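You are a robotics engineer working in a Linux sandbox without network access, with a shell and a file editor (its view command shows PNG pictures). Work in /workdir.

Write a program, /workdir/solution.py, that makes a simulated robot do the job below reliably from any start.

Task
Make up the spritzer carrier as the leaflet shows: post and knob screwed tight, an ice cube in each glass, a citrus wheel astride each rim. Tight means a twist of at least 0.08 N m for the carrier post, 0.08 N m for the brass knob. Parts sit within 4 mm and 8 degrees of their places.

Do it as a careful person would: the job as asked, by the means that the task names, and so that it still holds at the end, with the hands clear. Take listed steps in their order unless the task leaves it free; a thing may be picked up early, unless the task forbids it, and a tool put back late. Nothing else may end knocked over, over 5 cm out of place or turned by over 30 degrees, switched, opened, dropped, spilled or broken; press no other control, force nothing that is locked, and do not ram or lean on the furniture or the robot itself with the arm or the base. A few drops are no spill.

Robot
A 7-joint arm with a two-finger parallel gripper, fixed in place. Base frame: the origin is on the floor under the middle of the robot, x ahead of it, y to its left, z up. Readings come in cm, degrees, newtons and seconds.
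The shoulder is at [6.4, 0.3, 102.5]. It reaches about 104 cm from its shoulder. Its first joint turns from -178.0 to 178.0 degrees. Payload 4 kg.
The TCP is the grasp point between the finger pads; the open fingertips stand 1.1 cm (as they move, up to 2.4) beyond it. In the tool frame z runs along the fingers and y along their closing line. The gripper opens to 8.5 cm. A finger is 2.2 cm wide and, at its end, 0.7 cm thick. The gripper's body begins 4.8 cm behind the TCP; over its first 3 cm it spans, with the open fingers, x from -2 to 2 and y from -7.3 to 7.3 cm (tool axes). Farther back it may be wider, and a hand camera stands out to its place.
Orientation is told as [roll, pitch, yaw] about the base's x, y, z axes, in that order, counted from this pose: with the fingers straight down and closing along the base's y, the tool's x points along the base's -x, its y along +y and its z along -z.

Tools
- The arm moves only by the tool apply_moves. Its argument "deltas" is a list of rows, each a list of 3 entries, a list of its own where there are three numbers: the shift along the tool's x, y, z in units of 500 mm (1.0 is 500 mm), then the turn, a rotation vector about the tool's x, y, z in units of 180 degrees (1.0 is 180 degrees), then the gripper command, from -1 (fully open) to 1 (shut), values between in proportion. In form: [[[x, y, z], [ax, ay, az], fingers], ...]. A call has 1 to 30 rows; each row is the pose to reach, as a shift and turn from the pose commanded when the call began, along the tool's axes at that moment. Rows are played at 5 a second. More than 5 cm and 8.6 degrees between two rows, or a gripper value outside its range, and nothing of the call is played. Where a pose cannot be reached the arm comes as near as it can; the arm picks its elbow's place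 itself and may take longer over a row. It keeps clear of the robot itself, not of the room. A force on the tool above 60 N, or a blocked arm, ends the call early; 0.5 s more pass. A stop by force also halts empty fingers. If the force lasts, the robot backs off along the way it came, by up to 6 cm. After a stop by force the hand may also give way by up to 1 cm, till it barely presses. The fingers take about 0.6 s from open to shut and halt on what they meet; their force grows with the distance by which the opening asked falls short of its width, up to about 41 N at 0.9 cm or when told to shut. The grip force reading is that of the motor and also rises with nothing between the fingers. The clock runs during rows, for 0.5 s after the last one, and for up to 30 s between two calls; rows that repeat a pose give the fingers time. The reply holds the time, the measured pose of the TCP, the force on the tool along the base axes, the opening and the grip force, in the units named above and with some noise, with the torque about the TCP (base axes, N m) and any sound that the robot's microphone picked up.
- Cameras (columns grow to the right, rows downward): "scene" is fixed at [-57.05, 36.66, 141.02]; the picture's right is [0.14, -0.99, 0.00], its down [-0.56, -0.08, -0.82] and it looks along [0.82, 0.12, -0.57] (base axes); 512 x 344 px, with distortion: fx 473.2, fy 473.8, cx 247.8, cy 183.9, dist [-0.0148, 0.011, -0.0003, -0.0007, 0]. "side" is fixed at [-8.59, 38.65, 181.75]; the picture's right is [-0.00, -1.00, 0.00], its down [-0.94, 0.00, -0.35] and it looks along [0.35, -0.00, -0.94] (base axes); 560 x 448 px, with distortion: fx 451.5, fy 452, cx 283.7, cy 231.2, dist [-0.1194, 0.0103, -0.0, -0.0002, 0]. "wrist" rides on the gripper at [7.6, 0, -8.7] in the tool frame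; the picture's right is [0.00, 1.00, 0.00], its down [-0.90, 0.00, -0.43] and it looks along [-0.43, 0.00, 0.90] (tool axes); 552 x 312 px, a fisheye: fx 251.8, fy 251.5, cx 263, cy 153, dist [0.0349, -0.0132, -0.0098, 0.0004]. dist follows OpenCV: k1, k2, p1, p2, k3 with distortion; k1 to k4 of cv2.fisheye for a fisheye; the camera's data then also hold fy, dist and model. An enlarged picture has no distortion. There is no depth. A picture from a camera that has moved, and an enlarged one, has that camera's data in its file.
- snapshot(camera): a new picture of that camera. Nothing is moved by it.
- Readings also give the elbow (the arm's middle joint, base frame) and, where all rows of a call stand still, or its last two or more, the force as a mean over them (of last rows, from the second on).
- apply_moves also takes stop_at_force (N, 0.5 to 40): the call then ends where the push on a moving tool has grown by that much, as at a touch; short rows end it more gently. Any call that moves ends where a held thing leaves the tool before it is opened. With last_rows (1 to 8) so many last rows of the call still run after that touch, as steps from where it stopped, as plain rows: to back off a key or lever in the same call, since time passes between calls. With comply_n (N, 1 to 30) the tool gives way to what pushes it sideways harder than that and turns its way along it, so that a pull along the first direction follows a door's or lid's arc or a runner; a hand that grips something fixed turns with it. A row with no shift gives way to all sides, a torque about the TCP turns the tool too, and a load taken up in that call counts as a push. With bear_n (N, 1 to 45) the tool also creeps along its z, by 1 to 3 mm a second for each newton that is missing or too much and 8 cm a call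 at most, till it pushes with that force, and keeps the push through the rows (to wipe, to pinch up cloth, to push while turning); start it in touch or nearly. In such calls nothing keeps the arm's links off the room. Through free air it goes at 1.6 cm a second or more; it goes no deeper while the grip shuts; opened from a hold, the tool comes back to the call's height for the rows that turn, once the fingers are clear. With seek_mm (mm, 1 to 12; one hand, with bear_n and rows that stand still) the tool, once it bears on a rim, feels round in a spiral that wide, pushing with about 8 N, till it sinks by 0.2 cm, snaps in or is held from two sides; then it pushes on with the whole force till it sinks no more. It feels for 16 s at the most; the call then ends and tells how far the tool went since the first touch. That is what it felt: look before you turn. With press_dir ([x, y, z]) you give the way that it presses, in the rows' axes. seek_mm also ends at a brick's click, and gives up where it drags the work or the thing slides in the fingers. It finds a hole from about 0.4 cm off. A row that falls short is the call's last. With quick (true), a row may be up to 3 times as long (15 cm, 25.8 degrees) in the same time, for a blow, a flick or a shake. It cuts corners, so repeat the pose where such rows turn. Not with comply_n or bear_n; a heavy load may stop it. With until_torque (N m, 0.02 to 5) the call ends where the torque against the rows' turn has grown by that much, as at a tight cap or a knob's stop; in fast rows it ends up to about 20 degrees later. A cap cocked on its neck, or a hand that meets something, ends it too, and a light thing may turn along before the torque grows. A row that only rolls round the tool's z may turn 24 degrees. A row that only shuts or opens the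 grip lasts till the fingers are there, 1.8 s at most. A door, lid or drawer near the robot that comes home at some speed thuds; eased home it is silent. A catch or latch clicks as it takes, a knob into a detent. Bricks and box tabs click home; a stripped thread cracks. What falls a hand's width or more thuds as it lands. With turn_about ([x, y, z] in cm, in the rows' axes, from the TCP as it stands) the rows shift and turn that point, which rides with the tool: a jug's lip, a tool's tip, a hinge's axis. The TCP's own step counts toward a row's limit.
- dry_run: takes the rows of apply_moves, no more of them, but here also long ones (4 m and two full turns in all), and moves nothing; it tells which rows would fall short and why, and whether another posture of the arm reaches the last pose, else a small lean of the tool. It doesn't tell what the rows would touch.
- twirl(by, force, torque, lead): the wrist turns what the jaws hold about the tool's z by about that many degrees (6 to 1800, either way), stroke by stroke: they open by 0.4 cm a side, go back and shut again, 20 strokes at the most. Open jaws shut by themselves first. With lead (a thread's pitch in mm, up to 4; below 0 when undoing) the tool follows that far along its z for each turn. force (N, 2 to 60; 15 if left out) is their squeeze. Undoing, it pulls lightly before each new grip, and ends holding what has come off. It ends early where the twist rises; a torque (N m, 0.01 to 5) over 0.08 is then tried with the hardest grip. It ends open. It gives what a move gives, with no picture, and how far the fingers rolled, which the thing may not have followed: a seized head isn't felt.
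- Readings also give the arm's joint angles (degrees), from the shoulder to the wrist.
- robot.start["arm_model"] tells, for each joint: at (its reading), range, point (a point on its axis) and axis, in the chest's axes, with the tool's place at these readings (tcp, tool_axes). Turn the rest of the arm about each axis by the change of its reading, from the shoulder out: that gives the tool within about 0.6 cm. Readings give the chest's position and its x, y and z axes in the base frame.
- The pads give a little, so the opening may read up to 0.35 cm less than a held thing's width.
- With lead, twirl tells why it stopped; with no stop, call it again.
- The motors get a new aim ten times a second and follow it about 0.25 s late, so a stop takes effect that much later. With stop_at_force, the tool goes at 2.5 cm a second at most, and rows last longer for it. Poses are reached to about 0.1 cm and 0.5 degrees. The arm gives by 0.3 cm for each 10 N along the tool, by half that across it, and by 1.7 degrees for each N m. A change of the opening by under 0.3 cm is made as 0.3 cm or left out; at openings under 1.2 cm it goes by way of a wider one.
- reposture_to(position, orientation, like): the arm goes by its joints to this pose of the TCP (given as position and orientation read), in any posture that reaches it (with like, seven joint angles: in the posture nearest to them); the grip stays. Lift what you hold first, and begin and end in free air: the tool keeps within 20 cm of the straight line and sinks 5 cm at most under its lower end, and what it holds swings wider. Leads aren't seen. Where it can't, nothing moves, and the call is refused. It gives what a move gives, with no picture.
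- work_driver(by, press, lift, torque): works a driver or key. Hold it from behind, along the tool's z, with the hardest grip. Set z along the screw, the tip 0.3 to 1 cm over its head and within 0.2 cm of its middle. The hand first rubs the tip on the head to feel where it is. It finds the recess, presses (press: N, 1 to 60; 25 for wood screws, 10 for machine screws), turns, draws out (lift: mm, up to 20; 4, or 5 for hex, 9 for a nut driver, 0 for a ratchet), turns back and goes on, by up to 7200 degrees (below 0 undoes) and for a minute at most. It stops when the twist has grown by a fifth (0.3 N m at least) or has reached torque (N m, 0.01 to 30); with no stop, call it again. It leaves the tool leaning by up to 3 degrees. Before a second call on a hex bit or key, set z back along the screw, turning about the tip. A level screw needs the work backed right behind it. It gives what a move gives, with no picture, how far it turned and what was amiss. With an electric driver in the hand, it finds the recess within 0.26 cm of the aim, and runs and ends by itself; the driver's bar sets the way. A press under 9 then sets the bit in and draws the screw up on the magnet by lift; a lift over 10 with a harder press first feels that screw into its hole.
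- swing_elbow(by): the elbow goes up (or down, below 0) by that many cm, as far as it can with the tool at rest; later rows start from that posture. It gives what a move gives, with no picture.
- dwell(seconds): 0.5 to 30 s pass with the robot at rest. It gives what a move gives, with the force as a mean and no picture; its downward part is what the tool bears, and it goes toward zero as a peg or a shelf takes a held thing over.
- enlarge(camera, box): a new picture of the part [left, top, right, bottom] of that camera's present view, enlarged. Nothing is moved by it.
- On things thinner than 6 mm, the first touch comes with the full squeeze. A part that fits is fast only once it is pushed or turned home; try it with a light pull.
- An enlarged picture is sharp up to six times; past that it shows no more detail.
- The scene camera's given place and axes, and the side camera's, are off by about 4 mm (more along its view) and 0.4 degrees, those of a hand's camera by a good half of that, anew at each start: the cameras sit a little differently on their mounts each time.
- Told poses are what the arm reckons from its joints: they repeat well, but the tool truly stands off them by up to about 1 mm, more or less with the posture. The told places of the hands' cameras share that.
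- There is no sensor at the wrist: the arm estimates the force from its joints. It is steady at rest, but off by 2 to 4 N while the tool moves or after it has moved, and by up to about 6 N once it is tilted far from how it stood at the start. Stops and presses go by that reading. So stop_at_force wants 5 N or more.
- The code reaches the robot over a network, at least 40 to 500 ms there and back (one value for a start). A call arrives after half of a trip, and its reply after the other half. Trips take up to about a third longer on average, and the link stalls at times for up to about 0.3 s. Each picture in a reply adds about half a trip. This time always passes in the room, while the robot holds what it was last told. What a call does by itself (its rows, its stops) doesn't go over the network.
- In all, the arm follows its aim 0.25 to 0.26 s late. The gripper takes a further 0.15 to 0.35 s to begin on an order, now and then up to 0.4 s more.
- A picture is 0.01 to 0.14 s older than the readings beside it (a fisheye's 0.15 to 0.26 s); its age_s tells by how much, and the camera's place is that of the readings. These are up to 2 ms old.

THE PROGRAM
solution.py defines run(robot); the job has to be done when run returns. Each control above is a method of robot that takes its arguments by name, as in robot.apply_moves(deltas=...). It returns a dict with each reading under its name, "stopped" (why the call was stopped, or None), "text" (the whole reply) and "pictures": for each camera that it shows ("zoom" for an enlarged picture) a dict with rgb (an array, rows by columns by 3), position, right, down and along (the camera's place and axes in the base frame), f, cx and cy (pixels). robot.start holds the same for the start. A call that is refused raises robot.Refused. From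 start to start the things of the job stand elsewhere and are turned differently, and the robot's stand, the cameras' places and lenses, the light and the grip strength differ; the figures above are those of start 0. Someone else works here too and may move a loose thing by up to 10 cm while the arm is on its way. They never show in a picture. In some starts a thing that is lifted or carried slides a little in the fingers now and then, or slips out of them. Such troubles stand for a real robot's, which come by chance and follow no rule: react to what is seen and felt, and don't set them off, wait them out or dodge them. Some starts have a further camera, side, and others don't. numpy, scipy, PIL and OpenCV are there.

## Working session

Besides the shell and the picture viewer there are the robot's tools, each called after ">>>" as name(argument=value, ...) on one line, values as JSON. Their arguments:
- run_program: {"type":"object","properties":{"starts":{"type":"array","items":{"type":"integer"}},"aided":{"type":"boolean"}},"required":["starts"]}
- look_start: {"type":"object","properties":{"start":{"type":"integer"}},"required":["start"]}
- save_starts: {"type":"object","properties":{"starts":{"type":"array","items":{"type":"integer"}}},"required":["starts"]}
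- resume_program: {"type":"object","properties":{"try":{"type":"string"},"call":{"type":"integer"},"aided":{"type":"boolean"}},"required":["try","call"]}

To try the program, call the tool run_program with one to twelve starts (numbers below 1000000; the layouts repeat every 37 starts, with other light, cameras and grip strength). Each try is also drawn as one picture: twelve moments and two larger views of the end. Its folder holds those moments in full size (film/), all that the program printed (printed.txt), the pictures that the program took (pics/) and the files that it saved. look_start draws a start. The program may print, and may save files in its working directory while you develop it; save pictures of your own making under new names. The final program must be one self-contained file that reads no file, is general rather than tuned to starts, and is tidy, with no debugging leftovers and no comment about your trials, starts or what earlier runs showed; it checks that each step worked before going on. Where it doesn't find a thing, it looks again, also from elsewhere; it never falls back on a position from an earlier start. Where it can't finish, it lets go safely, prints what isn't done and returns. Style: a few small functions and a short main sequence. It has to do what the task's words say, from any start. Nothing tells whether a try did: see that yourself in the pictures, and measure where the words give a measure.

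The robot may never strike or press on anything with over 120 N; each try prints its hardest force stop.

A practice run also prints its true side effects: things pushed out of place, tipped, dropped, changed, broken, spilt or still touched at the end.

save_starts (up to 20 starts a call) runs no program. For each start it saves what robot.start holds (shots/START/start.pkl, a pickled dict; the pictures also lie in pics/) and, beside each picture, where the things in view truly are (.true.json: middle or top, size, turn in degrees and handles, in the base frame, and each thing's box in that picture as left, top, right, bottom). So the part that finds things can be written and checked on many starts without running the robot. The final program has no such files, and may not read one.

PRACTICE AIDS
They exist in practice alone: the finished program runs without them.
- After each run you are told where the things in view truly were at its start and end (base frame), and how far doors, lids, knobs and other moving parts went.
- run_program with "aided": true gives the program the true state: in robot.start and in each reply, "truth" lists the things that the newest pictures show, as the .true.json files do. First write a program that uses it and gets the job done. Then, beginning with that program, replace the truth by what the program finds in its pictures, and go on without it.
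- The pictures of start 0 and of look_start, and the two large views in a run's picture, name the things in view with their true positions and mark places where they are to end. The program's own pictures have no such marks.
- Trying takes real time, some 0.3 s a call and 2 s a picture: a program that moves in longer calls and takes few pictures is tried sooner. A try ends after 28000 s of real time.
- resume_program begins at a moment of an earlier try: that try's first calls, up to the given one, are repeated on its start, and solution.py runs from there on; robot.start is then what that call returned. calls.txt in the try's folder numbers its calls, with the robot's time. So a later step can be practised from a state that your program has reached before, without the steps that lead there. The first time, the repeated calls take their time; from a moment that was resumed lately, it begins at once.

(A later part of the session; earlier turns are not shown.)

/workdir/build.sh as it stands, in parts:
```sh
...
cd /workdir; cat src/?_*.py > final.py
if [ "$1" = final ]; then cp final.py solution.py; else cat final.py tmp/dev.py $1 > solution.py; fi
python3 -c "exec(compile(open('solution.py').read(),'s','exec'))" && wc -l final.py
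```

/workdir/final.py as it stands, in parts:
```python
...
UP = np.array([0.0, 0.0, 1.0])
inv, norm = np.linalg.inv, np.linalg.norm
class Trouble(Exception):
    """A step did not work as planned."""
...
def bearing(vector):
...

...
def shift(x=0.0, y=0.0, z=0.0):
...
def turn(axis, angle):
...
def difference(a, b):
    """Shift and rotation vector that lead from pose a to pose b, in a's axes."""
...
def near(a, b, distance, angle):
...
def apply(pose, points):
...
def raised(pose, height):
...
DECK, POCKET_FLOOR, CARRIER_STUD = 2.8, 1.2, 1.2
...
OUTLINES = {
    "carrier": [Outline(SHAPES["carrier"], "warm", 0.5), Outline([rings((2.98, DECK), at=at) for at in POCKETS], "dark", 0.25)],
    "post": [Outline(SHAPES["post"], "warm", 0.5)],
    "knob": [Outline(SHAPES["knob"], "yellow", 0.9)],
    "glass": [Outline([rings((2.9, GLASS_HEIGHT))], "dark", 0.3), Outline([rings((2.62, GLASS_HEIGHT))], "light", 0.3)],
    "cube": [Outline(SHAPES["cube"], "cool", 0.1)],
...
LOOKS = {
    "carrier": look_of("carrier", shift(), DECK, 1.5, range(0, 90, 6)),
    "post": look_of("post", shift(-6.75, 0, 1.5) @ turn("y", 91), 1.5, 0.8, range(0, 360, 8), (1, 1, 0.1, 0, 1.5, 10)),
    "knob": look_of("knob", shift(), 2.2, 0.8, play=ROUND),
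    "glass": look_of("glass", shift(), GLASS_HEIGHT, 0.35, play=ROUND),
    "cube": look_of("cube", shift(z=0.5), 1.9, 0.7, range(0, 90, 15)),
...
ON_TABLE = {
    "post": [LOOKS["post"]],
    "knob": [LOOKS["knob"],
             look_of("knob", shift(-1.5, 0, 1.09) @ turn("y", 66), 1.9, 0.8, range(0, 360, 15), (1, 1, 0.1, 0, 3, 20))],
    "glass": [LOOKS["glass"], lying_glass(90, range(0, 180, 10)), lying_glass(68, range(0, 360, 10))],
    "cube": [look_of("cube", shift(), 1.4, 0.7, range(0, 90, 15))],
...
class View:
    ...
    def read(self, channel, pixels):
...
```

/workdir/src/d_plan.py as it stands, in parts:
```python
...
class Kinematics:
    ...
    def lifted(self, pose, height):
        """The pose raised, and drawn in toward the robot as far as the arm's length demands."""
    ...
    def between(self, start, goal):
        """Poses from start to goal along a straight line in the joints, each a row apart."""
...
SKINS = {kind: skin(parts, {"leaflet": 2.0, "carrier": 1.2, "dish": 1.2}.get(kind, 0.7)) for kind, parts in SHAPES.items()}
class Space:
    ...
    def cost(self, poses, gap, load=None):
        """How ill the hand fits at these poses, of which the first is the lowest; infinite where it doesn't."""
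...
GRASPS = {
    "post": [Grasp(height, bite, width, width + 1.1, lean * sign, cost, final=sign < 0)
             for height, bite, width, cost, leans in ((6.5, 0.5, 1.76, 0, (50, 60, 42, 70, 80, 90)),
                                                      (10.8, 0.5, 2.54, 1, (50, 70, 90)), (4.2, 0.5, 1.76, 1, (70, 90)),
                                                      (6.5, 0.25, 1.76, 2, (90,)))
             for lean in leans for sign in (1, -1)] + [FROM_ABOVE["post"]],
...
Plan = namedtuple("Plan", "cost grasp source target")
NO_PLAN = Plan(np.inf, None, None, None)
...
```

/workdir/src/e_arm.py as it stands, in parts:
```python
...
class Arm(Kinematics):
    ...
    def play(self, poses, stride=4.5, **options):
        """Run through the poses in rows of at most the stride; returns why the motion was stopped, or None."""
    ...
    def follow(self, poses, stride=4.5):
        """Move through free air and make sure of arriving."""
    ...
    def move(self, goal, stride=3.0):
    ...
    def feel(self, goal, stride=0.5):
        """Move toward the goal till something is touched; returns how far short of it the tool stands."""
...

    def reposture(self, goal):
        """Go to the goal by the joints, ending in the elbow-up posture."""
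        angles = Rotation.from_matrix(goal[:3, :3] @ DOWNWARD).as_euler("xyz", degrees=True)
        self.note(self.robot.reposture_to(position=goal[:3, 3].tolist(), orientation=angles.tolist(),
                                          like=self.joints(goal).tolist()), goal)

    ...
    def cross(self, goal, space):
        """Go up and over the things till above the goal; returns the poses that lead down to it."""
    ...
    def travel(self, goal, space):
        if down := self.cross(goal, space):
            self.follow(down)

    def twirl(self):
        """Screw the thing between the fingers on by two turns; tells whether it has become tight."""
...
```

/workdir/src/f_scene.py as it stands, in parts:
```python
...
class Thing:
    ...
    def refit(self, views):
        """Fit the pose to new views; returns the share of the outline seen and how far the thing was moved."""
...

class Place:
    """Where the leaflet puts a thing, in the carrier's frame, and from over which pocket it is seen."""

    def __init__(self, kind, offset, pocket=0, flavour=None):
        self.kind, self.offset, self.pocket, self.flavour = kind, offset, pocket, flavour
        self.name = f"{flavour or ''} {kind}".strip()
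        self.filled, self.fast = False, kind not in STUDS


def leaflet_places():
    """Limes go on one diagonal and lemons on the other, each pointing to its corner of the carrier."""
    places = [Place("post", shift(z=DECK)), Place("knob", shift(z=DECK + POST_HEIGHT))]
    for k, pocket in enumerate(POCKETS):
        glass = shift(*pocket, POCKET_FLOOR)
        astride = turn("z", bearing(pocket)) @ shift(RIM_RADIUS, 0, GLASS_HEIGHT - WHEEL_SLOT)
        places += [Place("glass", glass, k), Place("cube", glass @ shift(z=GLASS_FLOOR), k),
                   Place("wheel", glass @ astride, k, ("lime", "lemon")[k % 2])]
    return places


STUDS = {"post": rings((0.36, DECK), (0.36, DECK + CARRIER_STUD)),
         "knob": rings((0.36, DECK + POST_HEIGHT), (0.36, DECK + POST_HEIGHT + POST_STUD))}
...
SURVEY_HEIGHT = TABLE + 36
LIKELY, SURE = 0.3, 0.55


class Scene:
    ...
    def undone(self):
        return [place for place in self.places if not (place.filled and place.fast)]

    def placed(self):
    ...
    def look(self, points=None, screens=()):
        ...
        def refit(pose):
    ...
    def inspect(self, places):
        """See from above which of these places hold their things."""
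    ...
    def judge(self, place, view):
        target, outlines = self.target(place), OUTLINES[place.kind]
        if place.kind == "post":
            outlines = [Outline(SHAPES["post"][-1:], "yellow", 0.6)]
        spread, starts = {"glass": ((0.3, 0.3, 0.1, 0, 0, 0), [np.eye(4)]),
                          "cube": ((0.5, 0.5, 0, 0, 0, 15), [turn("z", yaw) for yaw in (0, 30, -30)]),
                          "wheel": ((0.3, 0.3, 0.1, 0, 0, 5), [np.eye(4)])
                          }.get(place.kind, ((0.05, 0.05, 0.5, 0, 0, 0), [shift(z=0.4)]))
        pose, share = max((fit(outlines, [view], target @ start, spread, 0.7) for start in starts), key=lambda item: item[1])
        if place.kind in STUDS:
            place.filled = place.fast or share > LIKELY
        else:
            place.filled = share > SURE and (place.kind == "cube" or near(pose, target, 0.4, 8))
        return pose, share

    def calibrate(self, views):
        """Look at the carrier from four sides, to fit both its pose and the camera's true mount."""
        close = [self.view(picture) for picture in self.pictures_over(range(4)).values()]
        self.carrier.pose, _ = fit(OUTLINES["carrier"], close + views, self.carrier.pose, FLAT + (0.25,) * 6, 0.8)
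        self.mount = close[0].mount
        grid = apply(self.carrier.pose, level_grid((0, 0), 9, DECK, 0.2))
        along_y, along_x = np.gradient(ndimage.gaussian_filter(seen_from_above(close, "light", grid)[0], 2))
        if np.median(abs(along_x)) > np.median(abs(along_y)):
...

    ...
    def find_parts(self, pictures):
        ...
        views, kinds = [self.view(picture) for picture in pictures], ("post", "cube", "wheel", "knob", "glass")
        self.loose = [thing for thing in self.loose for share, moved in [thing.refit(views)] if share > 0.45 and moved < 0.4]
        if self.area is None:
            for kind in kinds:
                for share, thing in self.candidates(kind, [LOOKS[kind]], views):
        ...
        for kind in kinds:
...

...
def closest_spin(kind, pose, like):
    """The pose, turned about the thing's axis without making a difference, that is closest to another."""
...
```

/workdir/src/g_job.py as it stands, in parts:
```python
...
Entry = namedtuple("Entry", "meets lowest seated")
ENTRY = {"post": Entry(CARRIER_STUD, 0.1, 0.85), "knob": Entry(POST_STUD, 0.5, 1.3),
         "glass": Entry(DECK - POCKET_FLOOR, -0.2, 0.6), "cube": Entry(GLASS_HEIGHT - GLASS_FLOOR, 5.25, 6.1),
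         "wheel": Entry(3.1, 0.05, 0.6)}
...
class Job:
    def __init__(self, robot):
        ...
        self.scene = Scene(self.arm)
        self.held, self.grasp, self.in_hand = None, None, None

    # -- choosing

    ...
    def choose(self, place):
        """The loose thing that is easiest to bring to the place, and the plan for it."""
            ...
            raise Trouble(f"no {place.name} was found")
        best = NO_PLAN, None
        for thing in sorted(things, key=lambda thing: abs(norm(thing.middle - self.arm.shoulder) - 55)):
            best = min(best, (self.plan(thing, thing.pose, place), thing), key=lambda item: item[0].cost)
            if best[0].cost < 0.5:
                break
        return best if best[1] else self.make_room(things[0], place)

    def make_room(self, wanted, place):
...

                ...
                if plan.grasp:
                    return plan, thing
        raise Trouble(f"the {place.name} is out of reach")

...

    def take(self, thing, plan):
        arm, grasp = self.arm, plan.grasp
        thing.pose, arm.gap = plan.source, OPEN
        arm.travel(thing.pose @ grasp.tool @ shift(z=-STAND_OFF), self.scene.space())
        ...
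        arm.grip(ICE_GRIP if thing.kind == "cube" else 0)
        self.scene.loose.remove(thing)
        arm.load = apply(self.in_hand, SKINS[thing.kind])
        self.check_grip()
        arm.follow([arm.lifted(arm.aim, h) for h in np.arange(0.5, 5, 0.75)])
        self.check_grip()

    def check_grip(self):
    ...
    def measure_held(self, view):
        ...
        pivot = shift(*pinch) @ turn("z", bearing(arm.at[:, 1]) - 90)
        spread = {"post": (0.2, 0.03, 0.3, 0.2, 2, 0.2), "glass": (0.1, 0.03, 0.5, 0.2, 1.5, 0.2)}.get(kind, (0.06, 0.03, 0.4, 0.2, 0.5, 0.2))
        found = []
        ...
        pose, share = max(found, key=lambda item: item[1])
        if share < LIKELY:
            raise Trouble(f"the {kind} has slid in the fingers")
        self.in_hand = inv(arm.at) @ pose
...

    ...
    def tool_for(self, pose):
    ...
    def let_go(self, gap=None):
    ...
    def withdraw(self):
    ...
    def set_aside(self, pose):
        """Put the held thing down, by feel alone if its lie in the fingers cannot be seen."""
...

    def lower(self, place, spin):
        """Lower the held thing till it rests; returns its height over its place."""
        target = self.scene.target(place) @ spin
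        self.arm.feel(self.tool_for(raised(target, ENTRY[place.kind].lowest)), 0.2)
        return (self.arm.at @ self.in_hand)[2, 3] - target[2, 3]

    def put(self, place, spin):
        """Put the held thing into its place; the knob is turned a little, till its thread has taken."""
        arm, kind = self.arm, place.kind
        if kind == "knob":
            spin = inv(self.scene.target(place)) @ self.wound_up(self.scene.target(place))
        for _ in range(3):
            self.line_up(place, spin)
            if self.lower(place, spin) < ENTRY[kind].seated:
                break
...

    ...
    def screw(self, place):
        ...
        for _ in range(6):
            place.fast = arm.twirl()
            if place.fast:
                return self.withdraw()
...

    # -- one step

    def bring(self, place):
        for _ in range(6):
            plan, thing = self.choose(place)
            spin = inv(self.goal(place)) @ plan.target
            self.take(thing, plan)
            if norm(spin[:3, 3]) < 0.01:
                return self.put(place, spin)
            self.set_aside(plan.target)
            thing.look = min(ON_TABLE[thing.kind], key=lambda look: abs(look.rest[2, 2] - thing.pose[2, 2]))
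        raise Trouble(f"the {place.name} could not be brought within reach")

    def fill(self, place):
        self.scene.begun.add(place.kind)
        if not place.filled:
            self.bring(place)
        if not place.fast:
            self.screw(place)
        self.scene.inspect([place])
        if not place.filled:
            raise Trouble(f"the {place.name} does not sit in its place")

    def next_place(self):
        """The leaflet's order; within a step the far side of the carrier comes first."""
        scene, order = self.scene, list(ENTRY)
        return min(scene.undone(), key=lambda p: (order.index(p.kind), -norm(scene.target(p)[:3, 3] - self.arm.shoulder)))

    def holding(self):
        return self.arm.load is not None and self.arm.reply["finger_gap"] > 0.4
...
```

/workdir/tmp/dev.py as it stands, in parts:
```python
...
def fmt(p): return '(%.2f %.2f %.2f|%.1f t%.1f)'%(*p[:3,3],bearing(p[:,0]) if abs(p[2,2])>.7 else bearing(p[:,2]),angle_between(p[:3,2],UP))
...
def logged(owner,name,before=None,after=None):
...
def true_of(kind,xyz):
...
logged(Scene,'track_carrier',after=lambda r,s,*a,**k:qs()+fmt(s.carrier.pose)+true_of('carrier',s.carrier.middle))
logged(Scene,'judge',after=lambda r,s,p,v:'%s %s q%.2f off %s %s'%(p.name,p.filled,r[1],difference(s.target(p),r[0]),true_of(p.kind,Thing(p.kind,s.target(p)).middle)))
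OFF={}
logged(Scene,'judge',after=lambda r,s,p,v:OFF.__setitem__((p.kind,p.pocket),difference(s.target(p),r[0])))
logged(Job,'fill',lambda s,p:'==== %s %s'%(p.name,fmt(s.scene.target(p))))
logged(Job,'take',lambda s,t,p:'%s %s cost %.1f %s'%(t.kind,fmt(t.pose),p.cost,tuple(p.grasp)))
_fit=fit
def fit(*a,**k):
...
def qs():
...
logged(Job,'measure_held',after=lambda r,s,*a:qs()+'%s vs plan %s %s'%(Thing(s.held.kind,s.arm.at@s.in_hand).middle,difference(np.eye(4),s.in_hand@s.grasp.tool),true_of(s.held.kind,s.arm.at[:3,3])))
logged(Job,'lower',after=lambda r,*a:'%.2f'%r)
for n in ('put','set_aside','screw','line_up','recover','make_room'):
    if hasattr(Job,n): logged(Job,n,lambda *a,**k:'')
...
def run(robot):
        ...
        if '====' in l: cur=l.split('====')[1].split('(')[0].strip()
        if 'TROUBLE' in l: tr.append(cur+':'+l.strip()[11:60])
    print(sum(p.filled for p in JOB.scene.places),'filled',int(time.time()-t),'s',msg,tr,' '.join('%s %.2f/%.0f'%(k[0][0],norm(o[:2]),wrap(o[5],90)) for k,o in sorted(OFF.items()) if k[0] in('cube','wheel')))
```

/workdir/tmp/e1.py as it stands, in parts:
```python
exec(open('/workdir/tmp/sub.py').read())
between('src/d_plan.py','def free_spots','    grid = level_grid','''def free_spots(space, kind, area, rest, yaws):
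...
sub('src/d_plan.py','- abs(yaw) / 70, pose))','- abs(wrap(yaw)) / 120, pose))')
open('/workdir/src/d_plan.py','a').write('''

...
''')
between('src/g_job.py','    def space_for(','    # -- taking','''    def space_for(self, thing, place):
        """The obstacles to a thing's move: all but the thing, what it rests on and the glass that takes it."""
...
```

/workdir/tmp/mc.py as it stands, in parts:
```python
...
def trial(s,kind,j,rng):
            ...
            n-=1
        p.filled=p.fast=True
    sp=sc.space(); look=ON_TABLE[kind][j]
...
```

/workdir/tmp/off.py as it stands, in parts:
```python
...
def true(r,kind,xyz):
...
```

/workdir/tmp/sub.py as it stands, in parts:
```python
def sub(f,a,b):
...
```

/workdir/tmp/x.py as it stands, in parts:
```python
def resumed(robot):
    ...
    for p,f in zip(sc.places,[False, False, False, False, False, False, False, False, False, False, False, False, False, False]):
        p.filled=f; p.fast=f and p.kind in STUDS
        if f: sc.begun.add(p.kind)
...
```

```bash
cd /workdir && cat > /tmp/ed.py <<'EOF'
exec(open('/workdir/tmp/sub.py').read())
# --- arm
sub('src/e_arm.py','''    def reposture(self, goal):''','''    def seek(self):
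        """Press down and feel round for a hole."""
        self.play([self.aim] * 3, bear_n=8, seek_mm=6, press_dir=(-self.aim[2, :3]).tolist())

    def reposture(self, goal):''')
sub('src/e_arm.py','''        if down := self.cross(goal, space):
''','''        if near(self.aim, goal, 3, 8):
            self.move(goal, 1.0)
        elif down := self.cross(goal, space):
''')
# --- plan
s=open('/workdir/src/d_plan.py').read()
open('/workdir/src/d_plan.py','w').write(s+'''

def plan_handling(space, glass, motions):
    """The cheapest grasp on a standing glass that leaves the hand room for these motions."""
    motions = [shift(z=height) for height in (0, 3, 8)] + motions
    plans = [Plan(grasp.cost + space.cost([motion @ spun @ grasp.tool for motion in motions], grasp.loose), grasp, spun, spun)
             for grasp in GRASPS["glass"][:4] for spun in (glass @ turn("z", spin) for spin in range(0, 360, 15))]
    return min([NO_PLAN] + plans, key=lambda plan: plan.cost)
''')
# --- scene
between('src/f_scene.py','class Place:','def leaflet_places','''class Place:
    """Where the leaflet puts a thing, in the carrier's frame, and from over which pocket it is seen.
    It is filled once the thing is there, and done once that is tight or sits true."""

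    def __init__(self, kind, offset, pocket=0, flavour=None):
        self.kind, self.offset, self.pocket, self.flavour = kind, offset, pocket, flavour
        self.name = f"{flavour or ''} {kind}".strip()
        self.filled, self.done, self.seen, self.corrections = False, False, None, 0


''')
sub('src/f_scene.py','if not (place.filled and place.fast)]','if not place.done]')
between('src/f_scene.py','        if place.kind in STUDS:\n            place.filled','    def calibrate','''        place.seen = closest_spin(place.kind, pose, target)
        if place.kind in STUDS:
            place.filled = place.done or share > LIKELY
        else:
            strictness = min(0.72 + 0.05 * place.corrections, 0.95)
            place.filled = share > SURE
            place.done = place.filled and (place.done or near(place.seen, target, *strictness * TOLERANCE))

''')
sub('src/f_scene.py','LIKELY, SURE = 0.3, 0.55\n','LIKELY, SURE = 0.3, 0.55\nTOLERANCE = np.array([0.4, 8.0])\n')
sub('src/f_scene.py','''        self.loose = [thing for thing in self.loose for share, moved in [thing.refit(views)] if share > 0.45 and moved < 0.4]
''','''        self.loose = [thing for thing in self.loose for share, moved in [thing.refit(views)] if share > 0.45 and moved < 0.4
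                      and all(norm(thing.middle - other.middle) > 1.5 for other in self.placed())]
''')
# --- job
sub('src/g_job.py','"post": Entry(CARRIER_STUD, 0.1, 0.85)','"post": Entry(CARRIER_STUD, 0.1, 0.72)')
sub('src/g_job.py','''        self.held, self.grasp, self.in_hand = None, None, None
''','''        self.held, self.grasp, self.in_hand = None, None, None
        self.ice_tilt = 13.0
''')
sub('src/g_job.py','''    def take(self, thing, plan):
        arm, grasp = self.arm, plan.grasp
''','''    def close_on(self, thing, plan):
        arm, grasp = self.arm, plan.grasp
        if not grasp:
            raise Trouble(f"the {thing.kind} is out of reach")
''')
sub('src/g_job.py','''        self.scene.loose.remove(thing)
        arm.load = apply(self.in_hand, SKINS[thing.kind])
        self.check_grip()
        arm.follow([arm.lifted(arm.aim, h) for h in np.arange(0.5, 5, 0.75)])
''','''        self.scene.loose = [other for other in self.scene.loose if other is not thing]
        arm.load = apply(self.in_hand, SKINS[thing.kind])
        self.check_grip()

    def take(self, thing, plan):
        self.close_on(thing, plan)
        self.arm.follow([self.arm.lifted(self.arm.aim, h) for h in np.arange(0.5, 5, 0.75)])
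''')
between('src/g_job.py','        spread = {"post": (0.2','        if share < LIKELY:\n            raise Trouble(f"the {kind} has slid','''        spread = {"post": (0.12, 0.03, 0.5, 0.2, 1, 0.2), "glass": (0.1, 0.03, 0.5, 0.2, 1.5, 0.2)
                  }.get(kind, (0.06, 0.03, 0.4, 0.2, 0.5, 0.2))
        pose, share = None, 0.0
        for sunk in (0, 0.6, 1.2, 1.8):
            found = fit(OUTLINES[kind], [view], raised(arm.at @ self.in_hand, -sunk), spread, 0.6, pivot)
            if found[1] > share + 0.1:
                pose, share = found
''')
between('src/g_job.py','    def lower(self','    def put(self','''    def lower(self, place, spin):
        """Lower the held thing till it rests, feeling for the way in if need be; tells whether it is seated."""
        target, entry = self.scene.target(place) @ spin, ENTRY[place.kind]

        def seated():
            return (self.arm.at @ self.in_hand)[2, 3] - target[2, 3] < entry.seated

        self.arm.feel(self.tool_for(raised(target, entry.lowest)), 0.2)
        if place.kind in ("post", "glass") and not seated():
            self.arm.seek()
        return seated()

''')
sub('src/g_job.py','if self.lower(place, spin) < ENTRY[kind].seated:','if self.lower(place, spin):')
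sub('src/g_job.py','''            place.fast = arm.twirl()
            if place.fast:''','''            place.done = arm.twirl()
            if place.done:''')
between('src/g_job.py','    # -- one step','    def bring','''    # -- correcting

    def glass_round(self, place, motions):
        """The place of the glass that holds this cube, that glass, and a plan to handle it."""
        seat = next(other for other in self.scene.places if (other.kind, other.pocket) == ("glass", place.pocket))
        glass = Thing("glass", self.scene.target(seat), LOOKS["glass"])
        space = self.scene.space(lambda other: norm(other.pose[:2, 3] - glass.pose[:2, 3]) < 4)
        return seat, glass, plan_handling(space, glass.pose, motions)

    def turn_ice(self, place):
        """Turn the glass in its pocket till the cube is square with the carrier."""
        target = self.scene.target(place)
        twist = -difference(target, place.seen)[5]
        turns = [target @ turn("z", share * twist) @ inv(target) for share in (0.5, 1)]
        _, glass, plan = self.glass_round(place, turns + [raised(turns[-1], height) for height in (3, 8)])
        self.close_on(glass, plan)
        self.arm.move(self.tool_for(self.arm.aim @ self.in_hand @ turn("z", twist)))
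        self.let_go()
        self.withdraw()

    def shake_ice(self, place):
        """Tilt the glass almost till the cube slides, and jerk it back to the middle, some 3 mm at a time."""
        arm, scene = self.arm, self.scene
        slide = (scene.target(place) - place.seen)[:3, 3]
        hinge = shift(*apply(scene.target(place), 10 * UP)) @ turn("z", bearing(slide))

        def tilted(share, jerk=0.0):
            return hinge @ shift(jerk) @ turn("y", share * self.ice_tilt) @ inv(hinge)

        seat, glass, plan = self.glass_round(place, [tilted(1, 0.7) @ shift(z=4.25)])
        self.take(glass, plan)
        jerks = [tilted(1, 0.7), tilted(1), tilted(1)] * max(round(norm(slide) / 0.3), 1)
        motions = [tilted(share) for share in (0.4, 0.75, 0.95, 1, 1)] + jerks + [tilted(share) for share in (0.8, 0.4, 0)]
        arm.follow([motion @ arm.aim for motion in motions])
        self.put(seat, inv(scene.target(seat)) @ plan.target)
        self.check(place)
        left = (scene.target(place) - place.seen)[:3, 3] @ slide / (slide @ slide)
        self.ice_tilt += 2 * np.clip(left, -1, 1)

    def reseat(self, place):
        thing, place.filled = Thing(place.kind, place.seen, LOOKS[place.kind]), False
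        thing.flavour = place.flavour
        self.carry(thing, self.plan(thing, thing.pose, place), place)

    def correct(self, place):
        """Put right a thing that does not sit true; ice may bounce as it lands in its glass."""
        place.corrections += 1
        off = difference(self.scene.target(place), place.seen)
        if place.kind != "cube":
            self.reseat(place)
        elif norm(off[:3]) < 0.28:
            self.turn_ice(place)
        else:
            self.shake_ice(place)

    # -- one step

    def carry(self, thing, plan, place):
        self.take(thing, plan)
        spin = inv(self.goal(place)) @ plan.target
        if norm(spin[:3, 3]) < 0.01:
            self.put(place, spin)
        else:
            self.set_aside(plan.target)
            thing.look = min(ON_TABLE[thing.kind], key=lambda look: abs(look.rest[2, 2] - thing.pose[2, 2]))

''')
between('src/g_job.py','    def bring','    def next_place','''    def bring(self, place):
        for _ in range(6):
            self.carry(*self.choose(place), place)
            if place.filled:
                return
        raise Trouble(f"the {place.name} could not be brought within reach")

    def check(self, place):
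        self.scene.inspect([place])
        if not place.filled:
            raise Trouble(f"the {place.name} is not in its place")

    def fill(self, place):
        self.scene.begun.add(place.kind)
        for _ in range(6):
            if not place.filled:
                self.bring(place)
            elif place.kind in STUDS:
                self.screw(place)
            else:
                self.correct(place)
            self.check(place)
            if place.done:
                return
        raise Trouble(f"the {place.name} does not sit true")

''')
sub('src/g_job.py','''        best = NO_PLAN, None
''','''        best = None, NO_PLAN
''')
sub('src/g_job.py','''            best = min(best, (self.plan(thing, thing.pose, place), thing), key=lambda item: item[0].cost)
            if best[0].cost < 0.5:
                break
        return best if best[1] else''','''            best = min(best, (thing, self.plan(thing, thing.pose, place)), key=lambda item: item[1].cost)
            if best[1].cost < 0.5:
                break
        return best if best[0] else''')
sub('src/g_job.py','                    return plan, thing\n','                    return thing, plan\n')
sub('src/g_job.py','''        spin = inv(self.goal(place)) @ plan.target
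        if norm''','''        spin = inv(goal) @ plan.target
        if norm''')
sub('src/g_job.py','''    def carry(self, thing, plan, place):
''','''    def carry(self, thing, plan, place):
        """Take the thing to its place, or to the spot on the way there that the plan names."""
        goal = self.goal(place)
''')
# --- dev
between('tmp/dev.py',"logged(Scene,'judge',after=lambda r,s,p,v:'%s","logged(Job,'fill'",'''logged(Scene,'judge',after=lambda r,s,p,v:'%s %s %s %s off %s %s'%(p.name,p.filled,p.done,qs(),difference(s.target(p),p.seen),true_of(p.kind,Thing(p.kind,s.target(p)).middle)))
OFF={}
logged(Scene,'judge',after=lambda r,s,p,v:OFF.__setitem__((p.kind,p.pocket),difference(s.target(p),p.seen)))
''')
sub('tmp/dev.py',"logged(Job,'take',lambda s,t,p:'%s %s cost %.1f %s'%(t.kind,fmt(t.pose),p.cost,tuple(p.grasp)))","logged(Job,'close_on',lambda s,t,p:'%s %s cost %.1f %s'%(t.kind,fmt(t.pose),p.cost,tuple(p.grasp or ())))")
sub('tmp/dev.py',"logged(Job,'lower',after=lambda r,*a:'%.2f'%r)","logged(Job,'lower',after=lambda r,s,p,sp:'%.2f'%((s.arm.at@s.in_hand)[2,3]-s.scene.target(p)[2,3]))\nlogged(Arm,'seek',lambda s:'')")
sub('tmp/dev.py',"'recover','make_room')","'recover','make_room','turn_ice','shake_ice','reseat')")
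sub('tmp/dev.py',"        if 'TROUBLE' in l:","        if l.strip() in('turn_ice','shake_ice','reseat','seek','make_room'): tr.append(l.strip())\n        if 'TROUBLE' in l:")
sub('tmp/dev.py',"sum(p.filled for p in JOB.scene.places),'filled'","sum(p.done for p in JOB.scene.places),'done'")
sub('tmp/mks.py',"p.fast=f and p.kind in STUDS","p.done=f and p.kind in STUDS")
EOF
python3 /tmp/ed.py; sed -i 's/p.filled=p.fast=True/p.filled=p.done=True/' tmp/mc.py; grep -n "\.fast" src/*.py; python3 tmp/mks.py 034_start38 56; cat > tmp/x7.py <<'EOF'
_Job=Job
def _run(robot):
    job=resumed(robot); sc=job.scene
    for p in sc.places:
        if p.kind=='cube': p.filled=True
    sc.inspect([p for p in sc.places if p.filled])
    while job.next_place().kind!='wheel': job.fill(job.next_place())
    sc.inspect([p for p in sc.places if p.filled])
EOF
cat tmp/s.py tmp/x7.py > tmp/x.py; ./build.sh tmp/x.py
```

```text
1447 final.py
```

>>> resume_program(try="034_start38", call=252)

```text
start 38: the program ran to its end; ended at 841 s after 8 calls; force stops 0; side effects: none; picture: runs/041_start38/film.png
truly, at the start (base frame, cm): spritzer carrier middle [42.8, 54.9, 76.0], turned 38.0 degrees; spritzer glass middle [23.5, 45.1, 78.2], turned -132.0 degrees; berry ice cube middle [46.9, 22.7, 75.9], turned -54.0 degrees; lime wheel middle [58.4, 43.8, 76.9], turned 49.0 degrees; spritzer glass middle [11.1, 59.1, 78.2], turned 6.0 degrees; berry ice cube middle [50.9, 18.3, 75.9], turned -50.0 degrees; lemon wheel middle [62.3, 40.4, 76.9], turned 49.0 degrees; spritzer glass middle [24.5, 61.0, 78.2], turned 19.0 degrees; berry ice cube middle [51.4, 26.8, 75.9], turned -46.0 degrees; lime wheel middle [66.3, 37.0, 76.9], turned 49.0 degrees; spritzer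 glass middle [22.3, 78.5, 78.2], turned -22.0 degrees; berry ice cube middle [55.4, 22.3, 75.9], turned -42.0 degrees; lemon wheel middle [70.2, 33.6, 76.9], turned 49.0 degrees; carrier post middle [15.9, 69.5, 75.4], turned 121.0 degrees; brass knob middle [34.1, 77.0, 75.6], turned -172.0 degrees; ice dish middle [51.1, 22.5, 74.6], turned -48.0 degrees
truly, at the end (base frame, cm): spritzer carrier middle [42.5, 55.0, 76.0], turned 36.0 degrees; spritzer glass middle [43.8, 62.5, 79.4], turned -96.0 degrees; berry ice cube middle [34.9, 56.0, 77.5], turned -159.0 degrees; lime wheel middle [58.4, 43.8, 76.9], turned 49.0 degrees; spritzer glass middle [50.1, 53.8, 79.4], turned 42.0 degrees; lemon wheel middle [62.3, 40.4, 76.9], turned 49.0 degrees; spritzer glass middle [35.1, 56.2, 79.4], turned 55.0 degrees; berry ice cube middle [41.6, 46.9, 77.5], turned 33.0 degrees; lime wheel middle [66.3, 37.0, 76.9], turned 49.0 degrees; spritzer glass middle [41.3, 47.5, 79.4], turned 13.0 degrees; berry ice cube middle [43.8, 62.4, 77.5], turned -80.0 degrees; lemon wheel middle [70.2, 33.6, 76.9], turned 49.0 degrees; carrier post middle [42.5, 55.0, 83.6], turned -95.0 degrees; brass knob middle [42.5, 55.0, 91.0], turned -114.0 degrees; leaflet middle [65.0, 65.8, 87.3], turned -48.0 degrees; garnish holder middle [64.3, 38.7, 75.8], turned -41.0 degrees
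7 done 7 s <run_path>.Trouble: the glass is out of reach ['turn_ice', 'cube:close_on the glass is out of reach'] c 0.15/-25 c 0.25/-14 c 0.59/-3 c 0.16/3
```

```bash
cd /workdir; ls; cat build.sh; wc -l src/*; cat src/a_geom.py src/b_shapes.py
```

```text
build.sh
final.py
pics
runs
shots
solution.py
src
start0
tmp
#!/bin/sh
cd /workdir; cat src/?_*.py > final.py
if [ "$1" = final ]; then cp final.py solution.py; else cat final.py tmp/dev.py $1 > solution.py; fi
python3 -c "exec(compile(open('solution.py').read(),'s','exec'))" && wc -l final.py
  103 src/a_geom.py
   57 src/b_shapes.py
  254 src/c_vision.py
  282 src/d_plan.py
  117 src/e_arm.py
  285 src/f_scene.py
  349 src/g_job.py
 1447 total
"""Makes up the spritzer carrier: post, knob, four glasses, four ice cubes, four citrus wheels.

Lengths are in cm and angles in degrees. A pose is a 4 x 4 matrix in the base frame.
"""
from collections import Counter, namedtuple
from contextlib import suppress
from functools import cache
from itertools import islice, product

import cv2
import numpy as np
from scipy import ndimage
from scipy.spatial import ConvexHull, KDTree
from scipy.spatial.transform import Rotation

TABLE = 74.0
UP = np.array([0.0, 0.0, 1.0])
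inv, norm = np.linalg.inv, np.linalg.norm


class Trouble(Exception):
    """A step did not work as planned."""


# ---------------------------------------------------------------- geometry

def wrap(angle, period=360.0):
    return (angle + period / 2) % period - period / 2


def heading(angle):
    return np.array([np.cos(np.radians(angle)), np.sin(np.radians(angle)), 0.0])


def bearing(vector):
    return np.degrees(np.arctan2(vector[1], vector[0]))


def angle_between(a, b):
    return np.degrees(np.arccos(np.clip(a @ b / norm(a) / norm(b), -1, 1)))


def corner(a, b, opposite):
    """A triangle's angle between its sides a and b."""
    return np.degrees(np.arccos((a * a + b * b - opposite ** 2) / (2 * a * b)))


def shift(x=0.0, y=0.0, z=0.0):
    pose = np.eye(4)
    pose[:3, 3] = x, y, z
    return pose


def turn(axis, angle):
    i, j = {"x": (1, 2), "y": (2, 0), "z": (0, 1)}[axis]
    c, s = np.cos(np.radians(angle)), np.sin(np.radians(angle))
    pose = np.eye(4)
    pose[i, i], pose[i, j], pose[j, i], pose[j, j] = c, -s, s, c
    return pose


def nudge(six):
    """The pose made of a shift and a rotation vector."""
    pose = shift(*six[:3])
    pose[:3, :3] = cv2.Rodrigues(np.radians(np.asarray(six[3:], float)))[0]
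    return pose


def difference(a, b):
    """Shift and rotation vector that lead from pose a to pose b, in a's axes."""
    step = inv(a) @ b
    return np.r_[step[:3, 3], Rotation.from_matrix(step[:3, :3]).as_rotvec(degrees=True)]


def near(a, b, distance, angle):
    six = difference(a, b)
    return norm(six[:3]) <= distance and norm(six[3:]) <= angle


def straight(a, b, stride):
    """The poses that lead from a to b in steps of at most the stride and 7.5 degrees."""
    six = difference(a, b)
    count = int(max(norm(six[:3]) / stride, norm(six[3:]) / 7.5)) + 1
    return [a @ nudge(six * k / count) for k in range(1, count + 1)]


def apply(pose, points):
    return np.asarray(points) @ pose[:3, :3].T + pose[:3, 3]


def outside(region, points):
    """How far the points lie outside the region's convex outline, seen from above."""
    sides = ConvexHull(region[:, :2]).equations
    return (points[..., :2] @ sides[:, :2].T + sides[:, 2]).max(axis=-1)


def raised(pose, height):
    return shift(z=height) @ pose


def hand(side, lean=0.0):
    """Tool axes with the camera toward the bearing side and the fingers leaning that way."""
    return turn("z", side) @ turn("x", 180) @ turn("y", lean)


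# ---------------------------------------------------------------- shapes
# A shape is a list of convex parts, each given by its corner points. A thing's own frame
# has its origin in the middle of its foot (a wheel's in its hub) and z pointing to its top.

def box(xs, ys, zs):
    return np.array(list(product(xs, ys, zs)), float)


def rings(*profile, at=(0.0, 0.0), n=40):
    """Points on circles, given as (radius, height), round an upright axis."""
    a = np.linspace(0, 2 * np.pi, n, endpoint=False)
    return np.vstack([np.c_[at[0] + r * np.cos(a), at[1] + r * np.sin(a), np.full(n, z)] for r, z in profile])


def rounded_cube(half, radius):
    ball = np.array([p for p in product((-1, 0, 1), repeat=3) if any(p)], float)
    ball *= radius / norm(ball, axis=1)[:, None]
    inner = (radius - half, half - radius)
    corners = (box(inner, inner, inner)[:, None] + ball).reshape(-1, 3)
    return corners[ConvexHull(corners).vertices]


DECK, POCKET_FLOOR, CARRIER_STUD = 2.8, 1.2, 1.2
POST_HEIGHT, POST_STUD = 12.5, 1.0
GLASS_HEIGHT, GLASS_FLOOR, RIM_RADIUS, WHEEL_SLOT = 8.5, 0.9, 2.73, 0.7
POCKETS = 5.39 * np.array([(1, 1), (-1, 1), (-1, -1), (1, -1)])

SHAPES = {
    "carrier": [box((-9.8, 9.8), (-9.8, 9.8), (0, DECK))],
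    "post": [rings((1.48, 0), (1.48, 1.42), (0.88, 2.05)), rings((0.88, 2.05), (0.88, 8.55)),
             rings((0.88, 8.55), (1.27, 9.15), (1.27, POST_HEIGHT)),
             rings((0.36, POST_HEIGHT), (0.36, POST_HEIGHT + POST_STUD))],
    "knob": [rings((1.87, 1.55), (1.87, 2.8), (1.3, 3.05), (0.3, 3.3)), rings((1.18, 0), (1.18, 1.55))],
    "glass": [rings((2.9, 0), (2.9, GLASS_HEIGHT))],
    "cube": [rounded_cube(1.37, 0.2) + 1.4 * UP],
    "wheel": [apply(turn("x", 90), rings((2.38, -0.39), (2.38, 0.39)))],
    "rack": [box((-3, 3), (-3.2, 3.2), (-2.9, -2.4)), box((-0.15, 0.15), (-3.2, 3.2), (-2.4, 0.7))],
    "dish": [box((-4, 4), (-4, 4), (-0.5, 0.7))],
    "leaflet": [np.vstack([box((-21, 21), (0, 0.5), (0,)), box((-21, 21), (14.3, 14.8), (26.5,))]),
                box((-21, 21), (0, 19.3), (0, 0.3))],
}


def finger_tip(gap):
    """How far the finger tips stand beyond the tool point at this opening."""
    return np.sqrt(32.5 - (gap / 2 - 0.6) ** 2) - 3.28


def finger_shape(gap):
    y, z = gap / 2, finger_tip(gap)
    one = [box((-1.1, 1.1), (y, y + 0.7), (z - 3.8, z)),
           box((-0.8, 0.8), (y + 0.7, y + 1.3), (z - 3.8, z - 0.7)),
           np.vstack([box((-1.4, 1.4), (y, y + 3.1), (z - 4.3,)), box((-1.4, 1.4), (y, y + 1.4), (z - 3.6,)),
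                      box((-2, 2), (1.0, 6.9), (-7.3,))])]
    return one + [part * [1, -1, 1] for part in one] + [box((-2, 2), (-3.5, 3.5), (-8.3, -4.8))]
```

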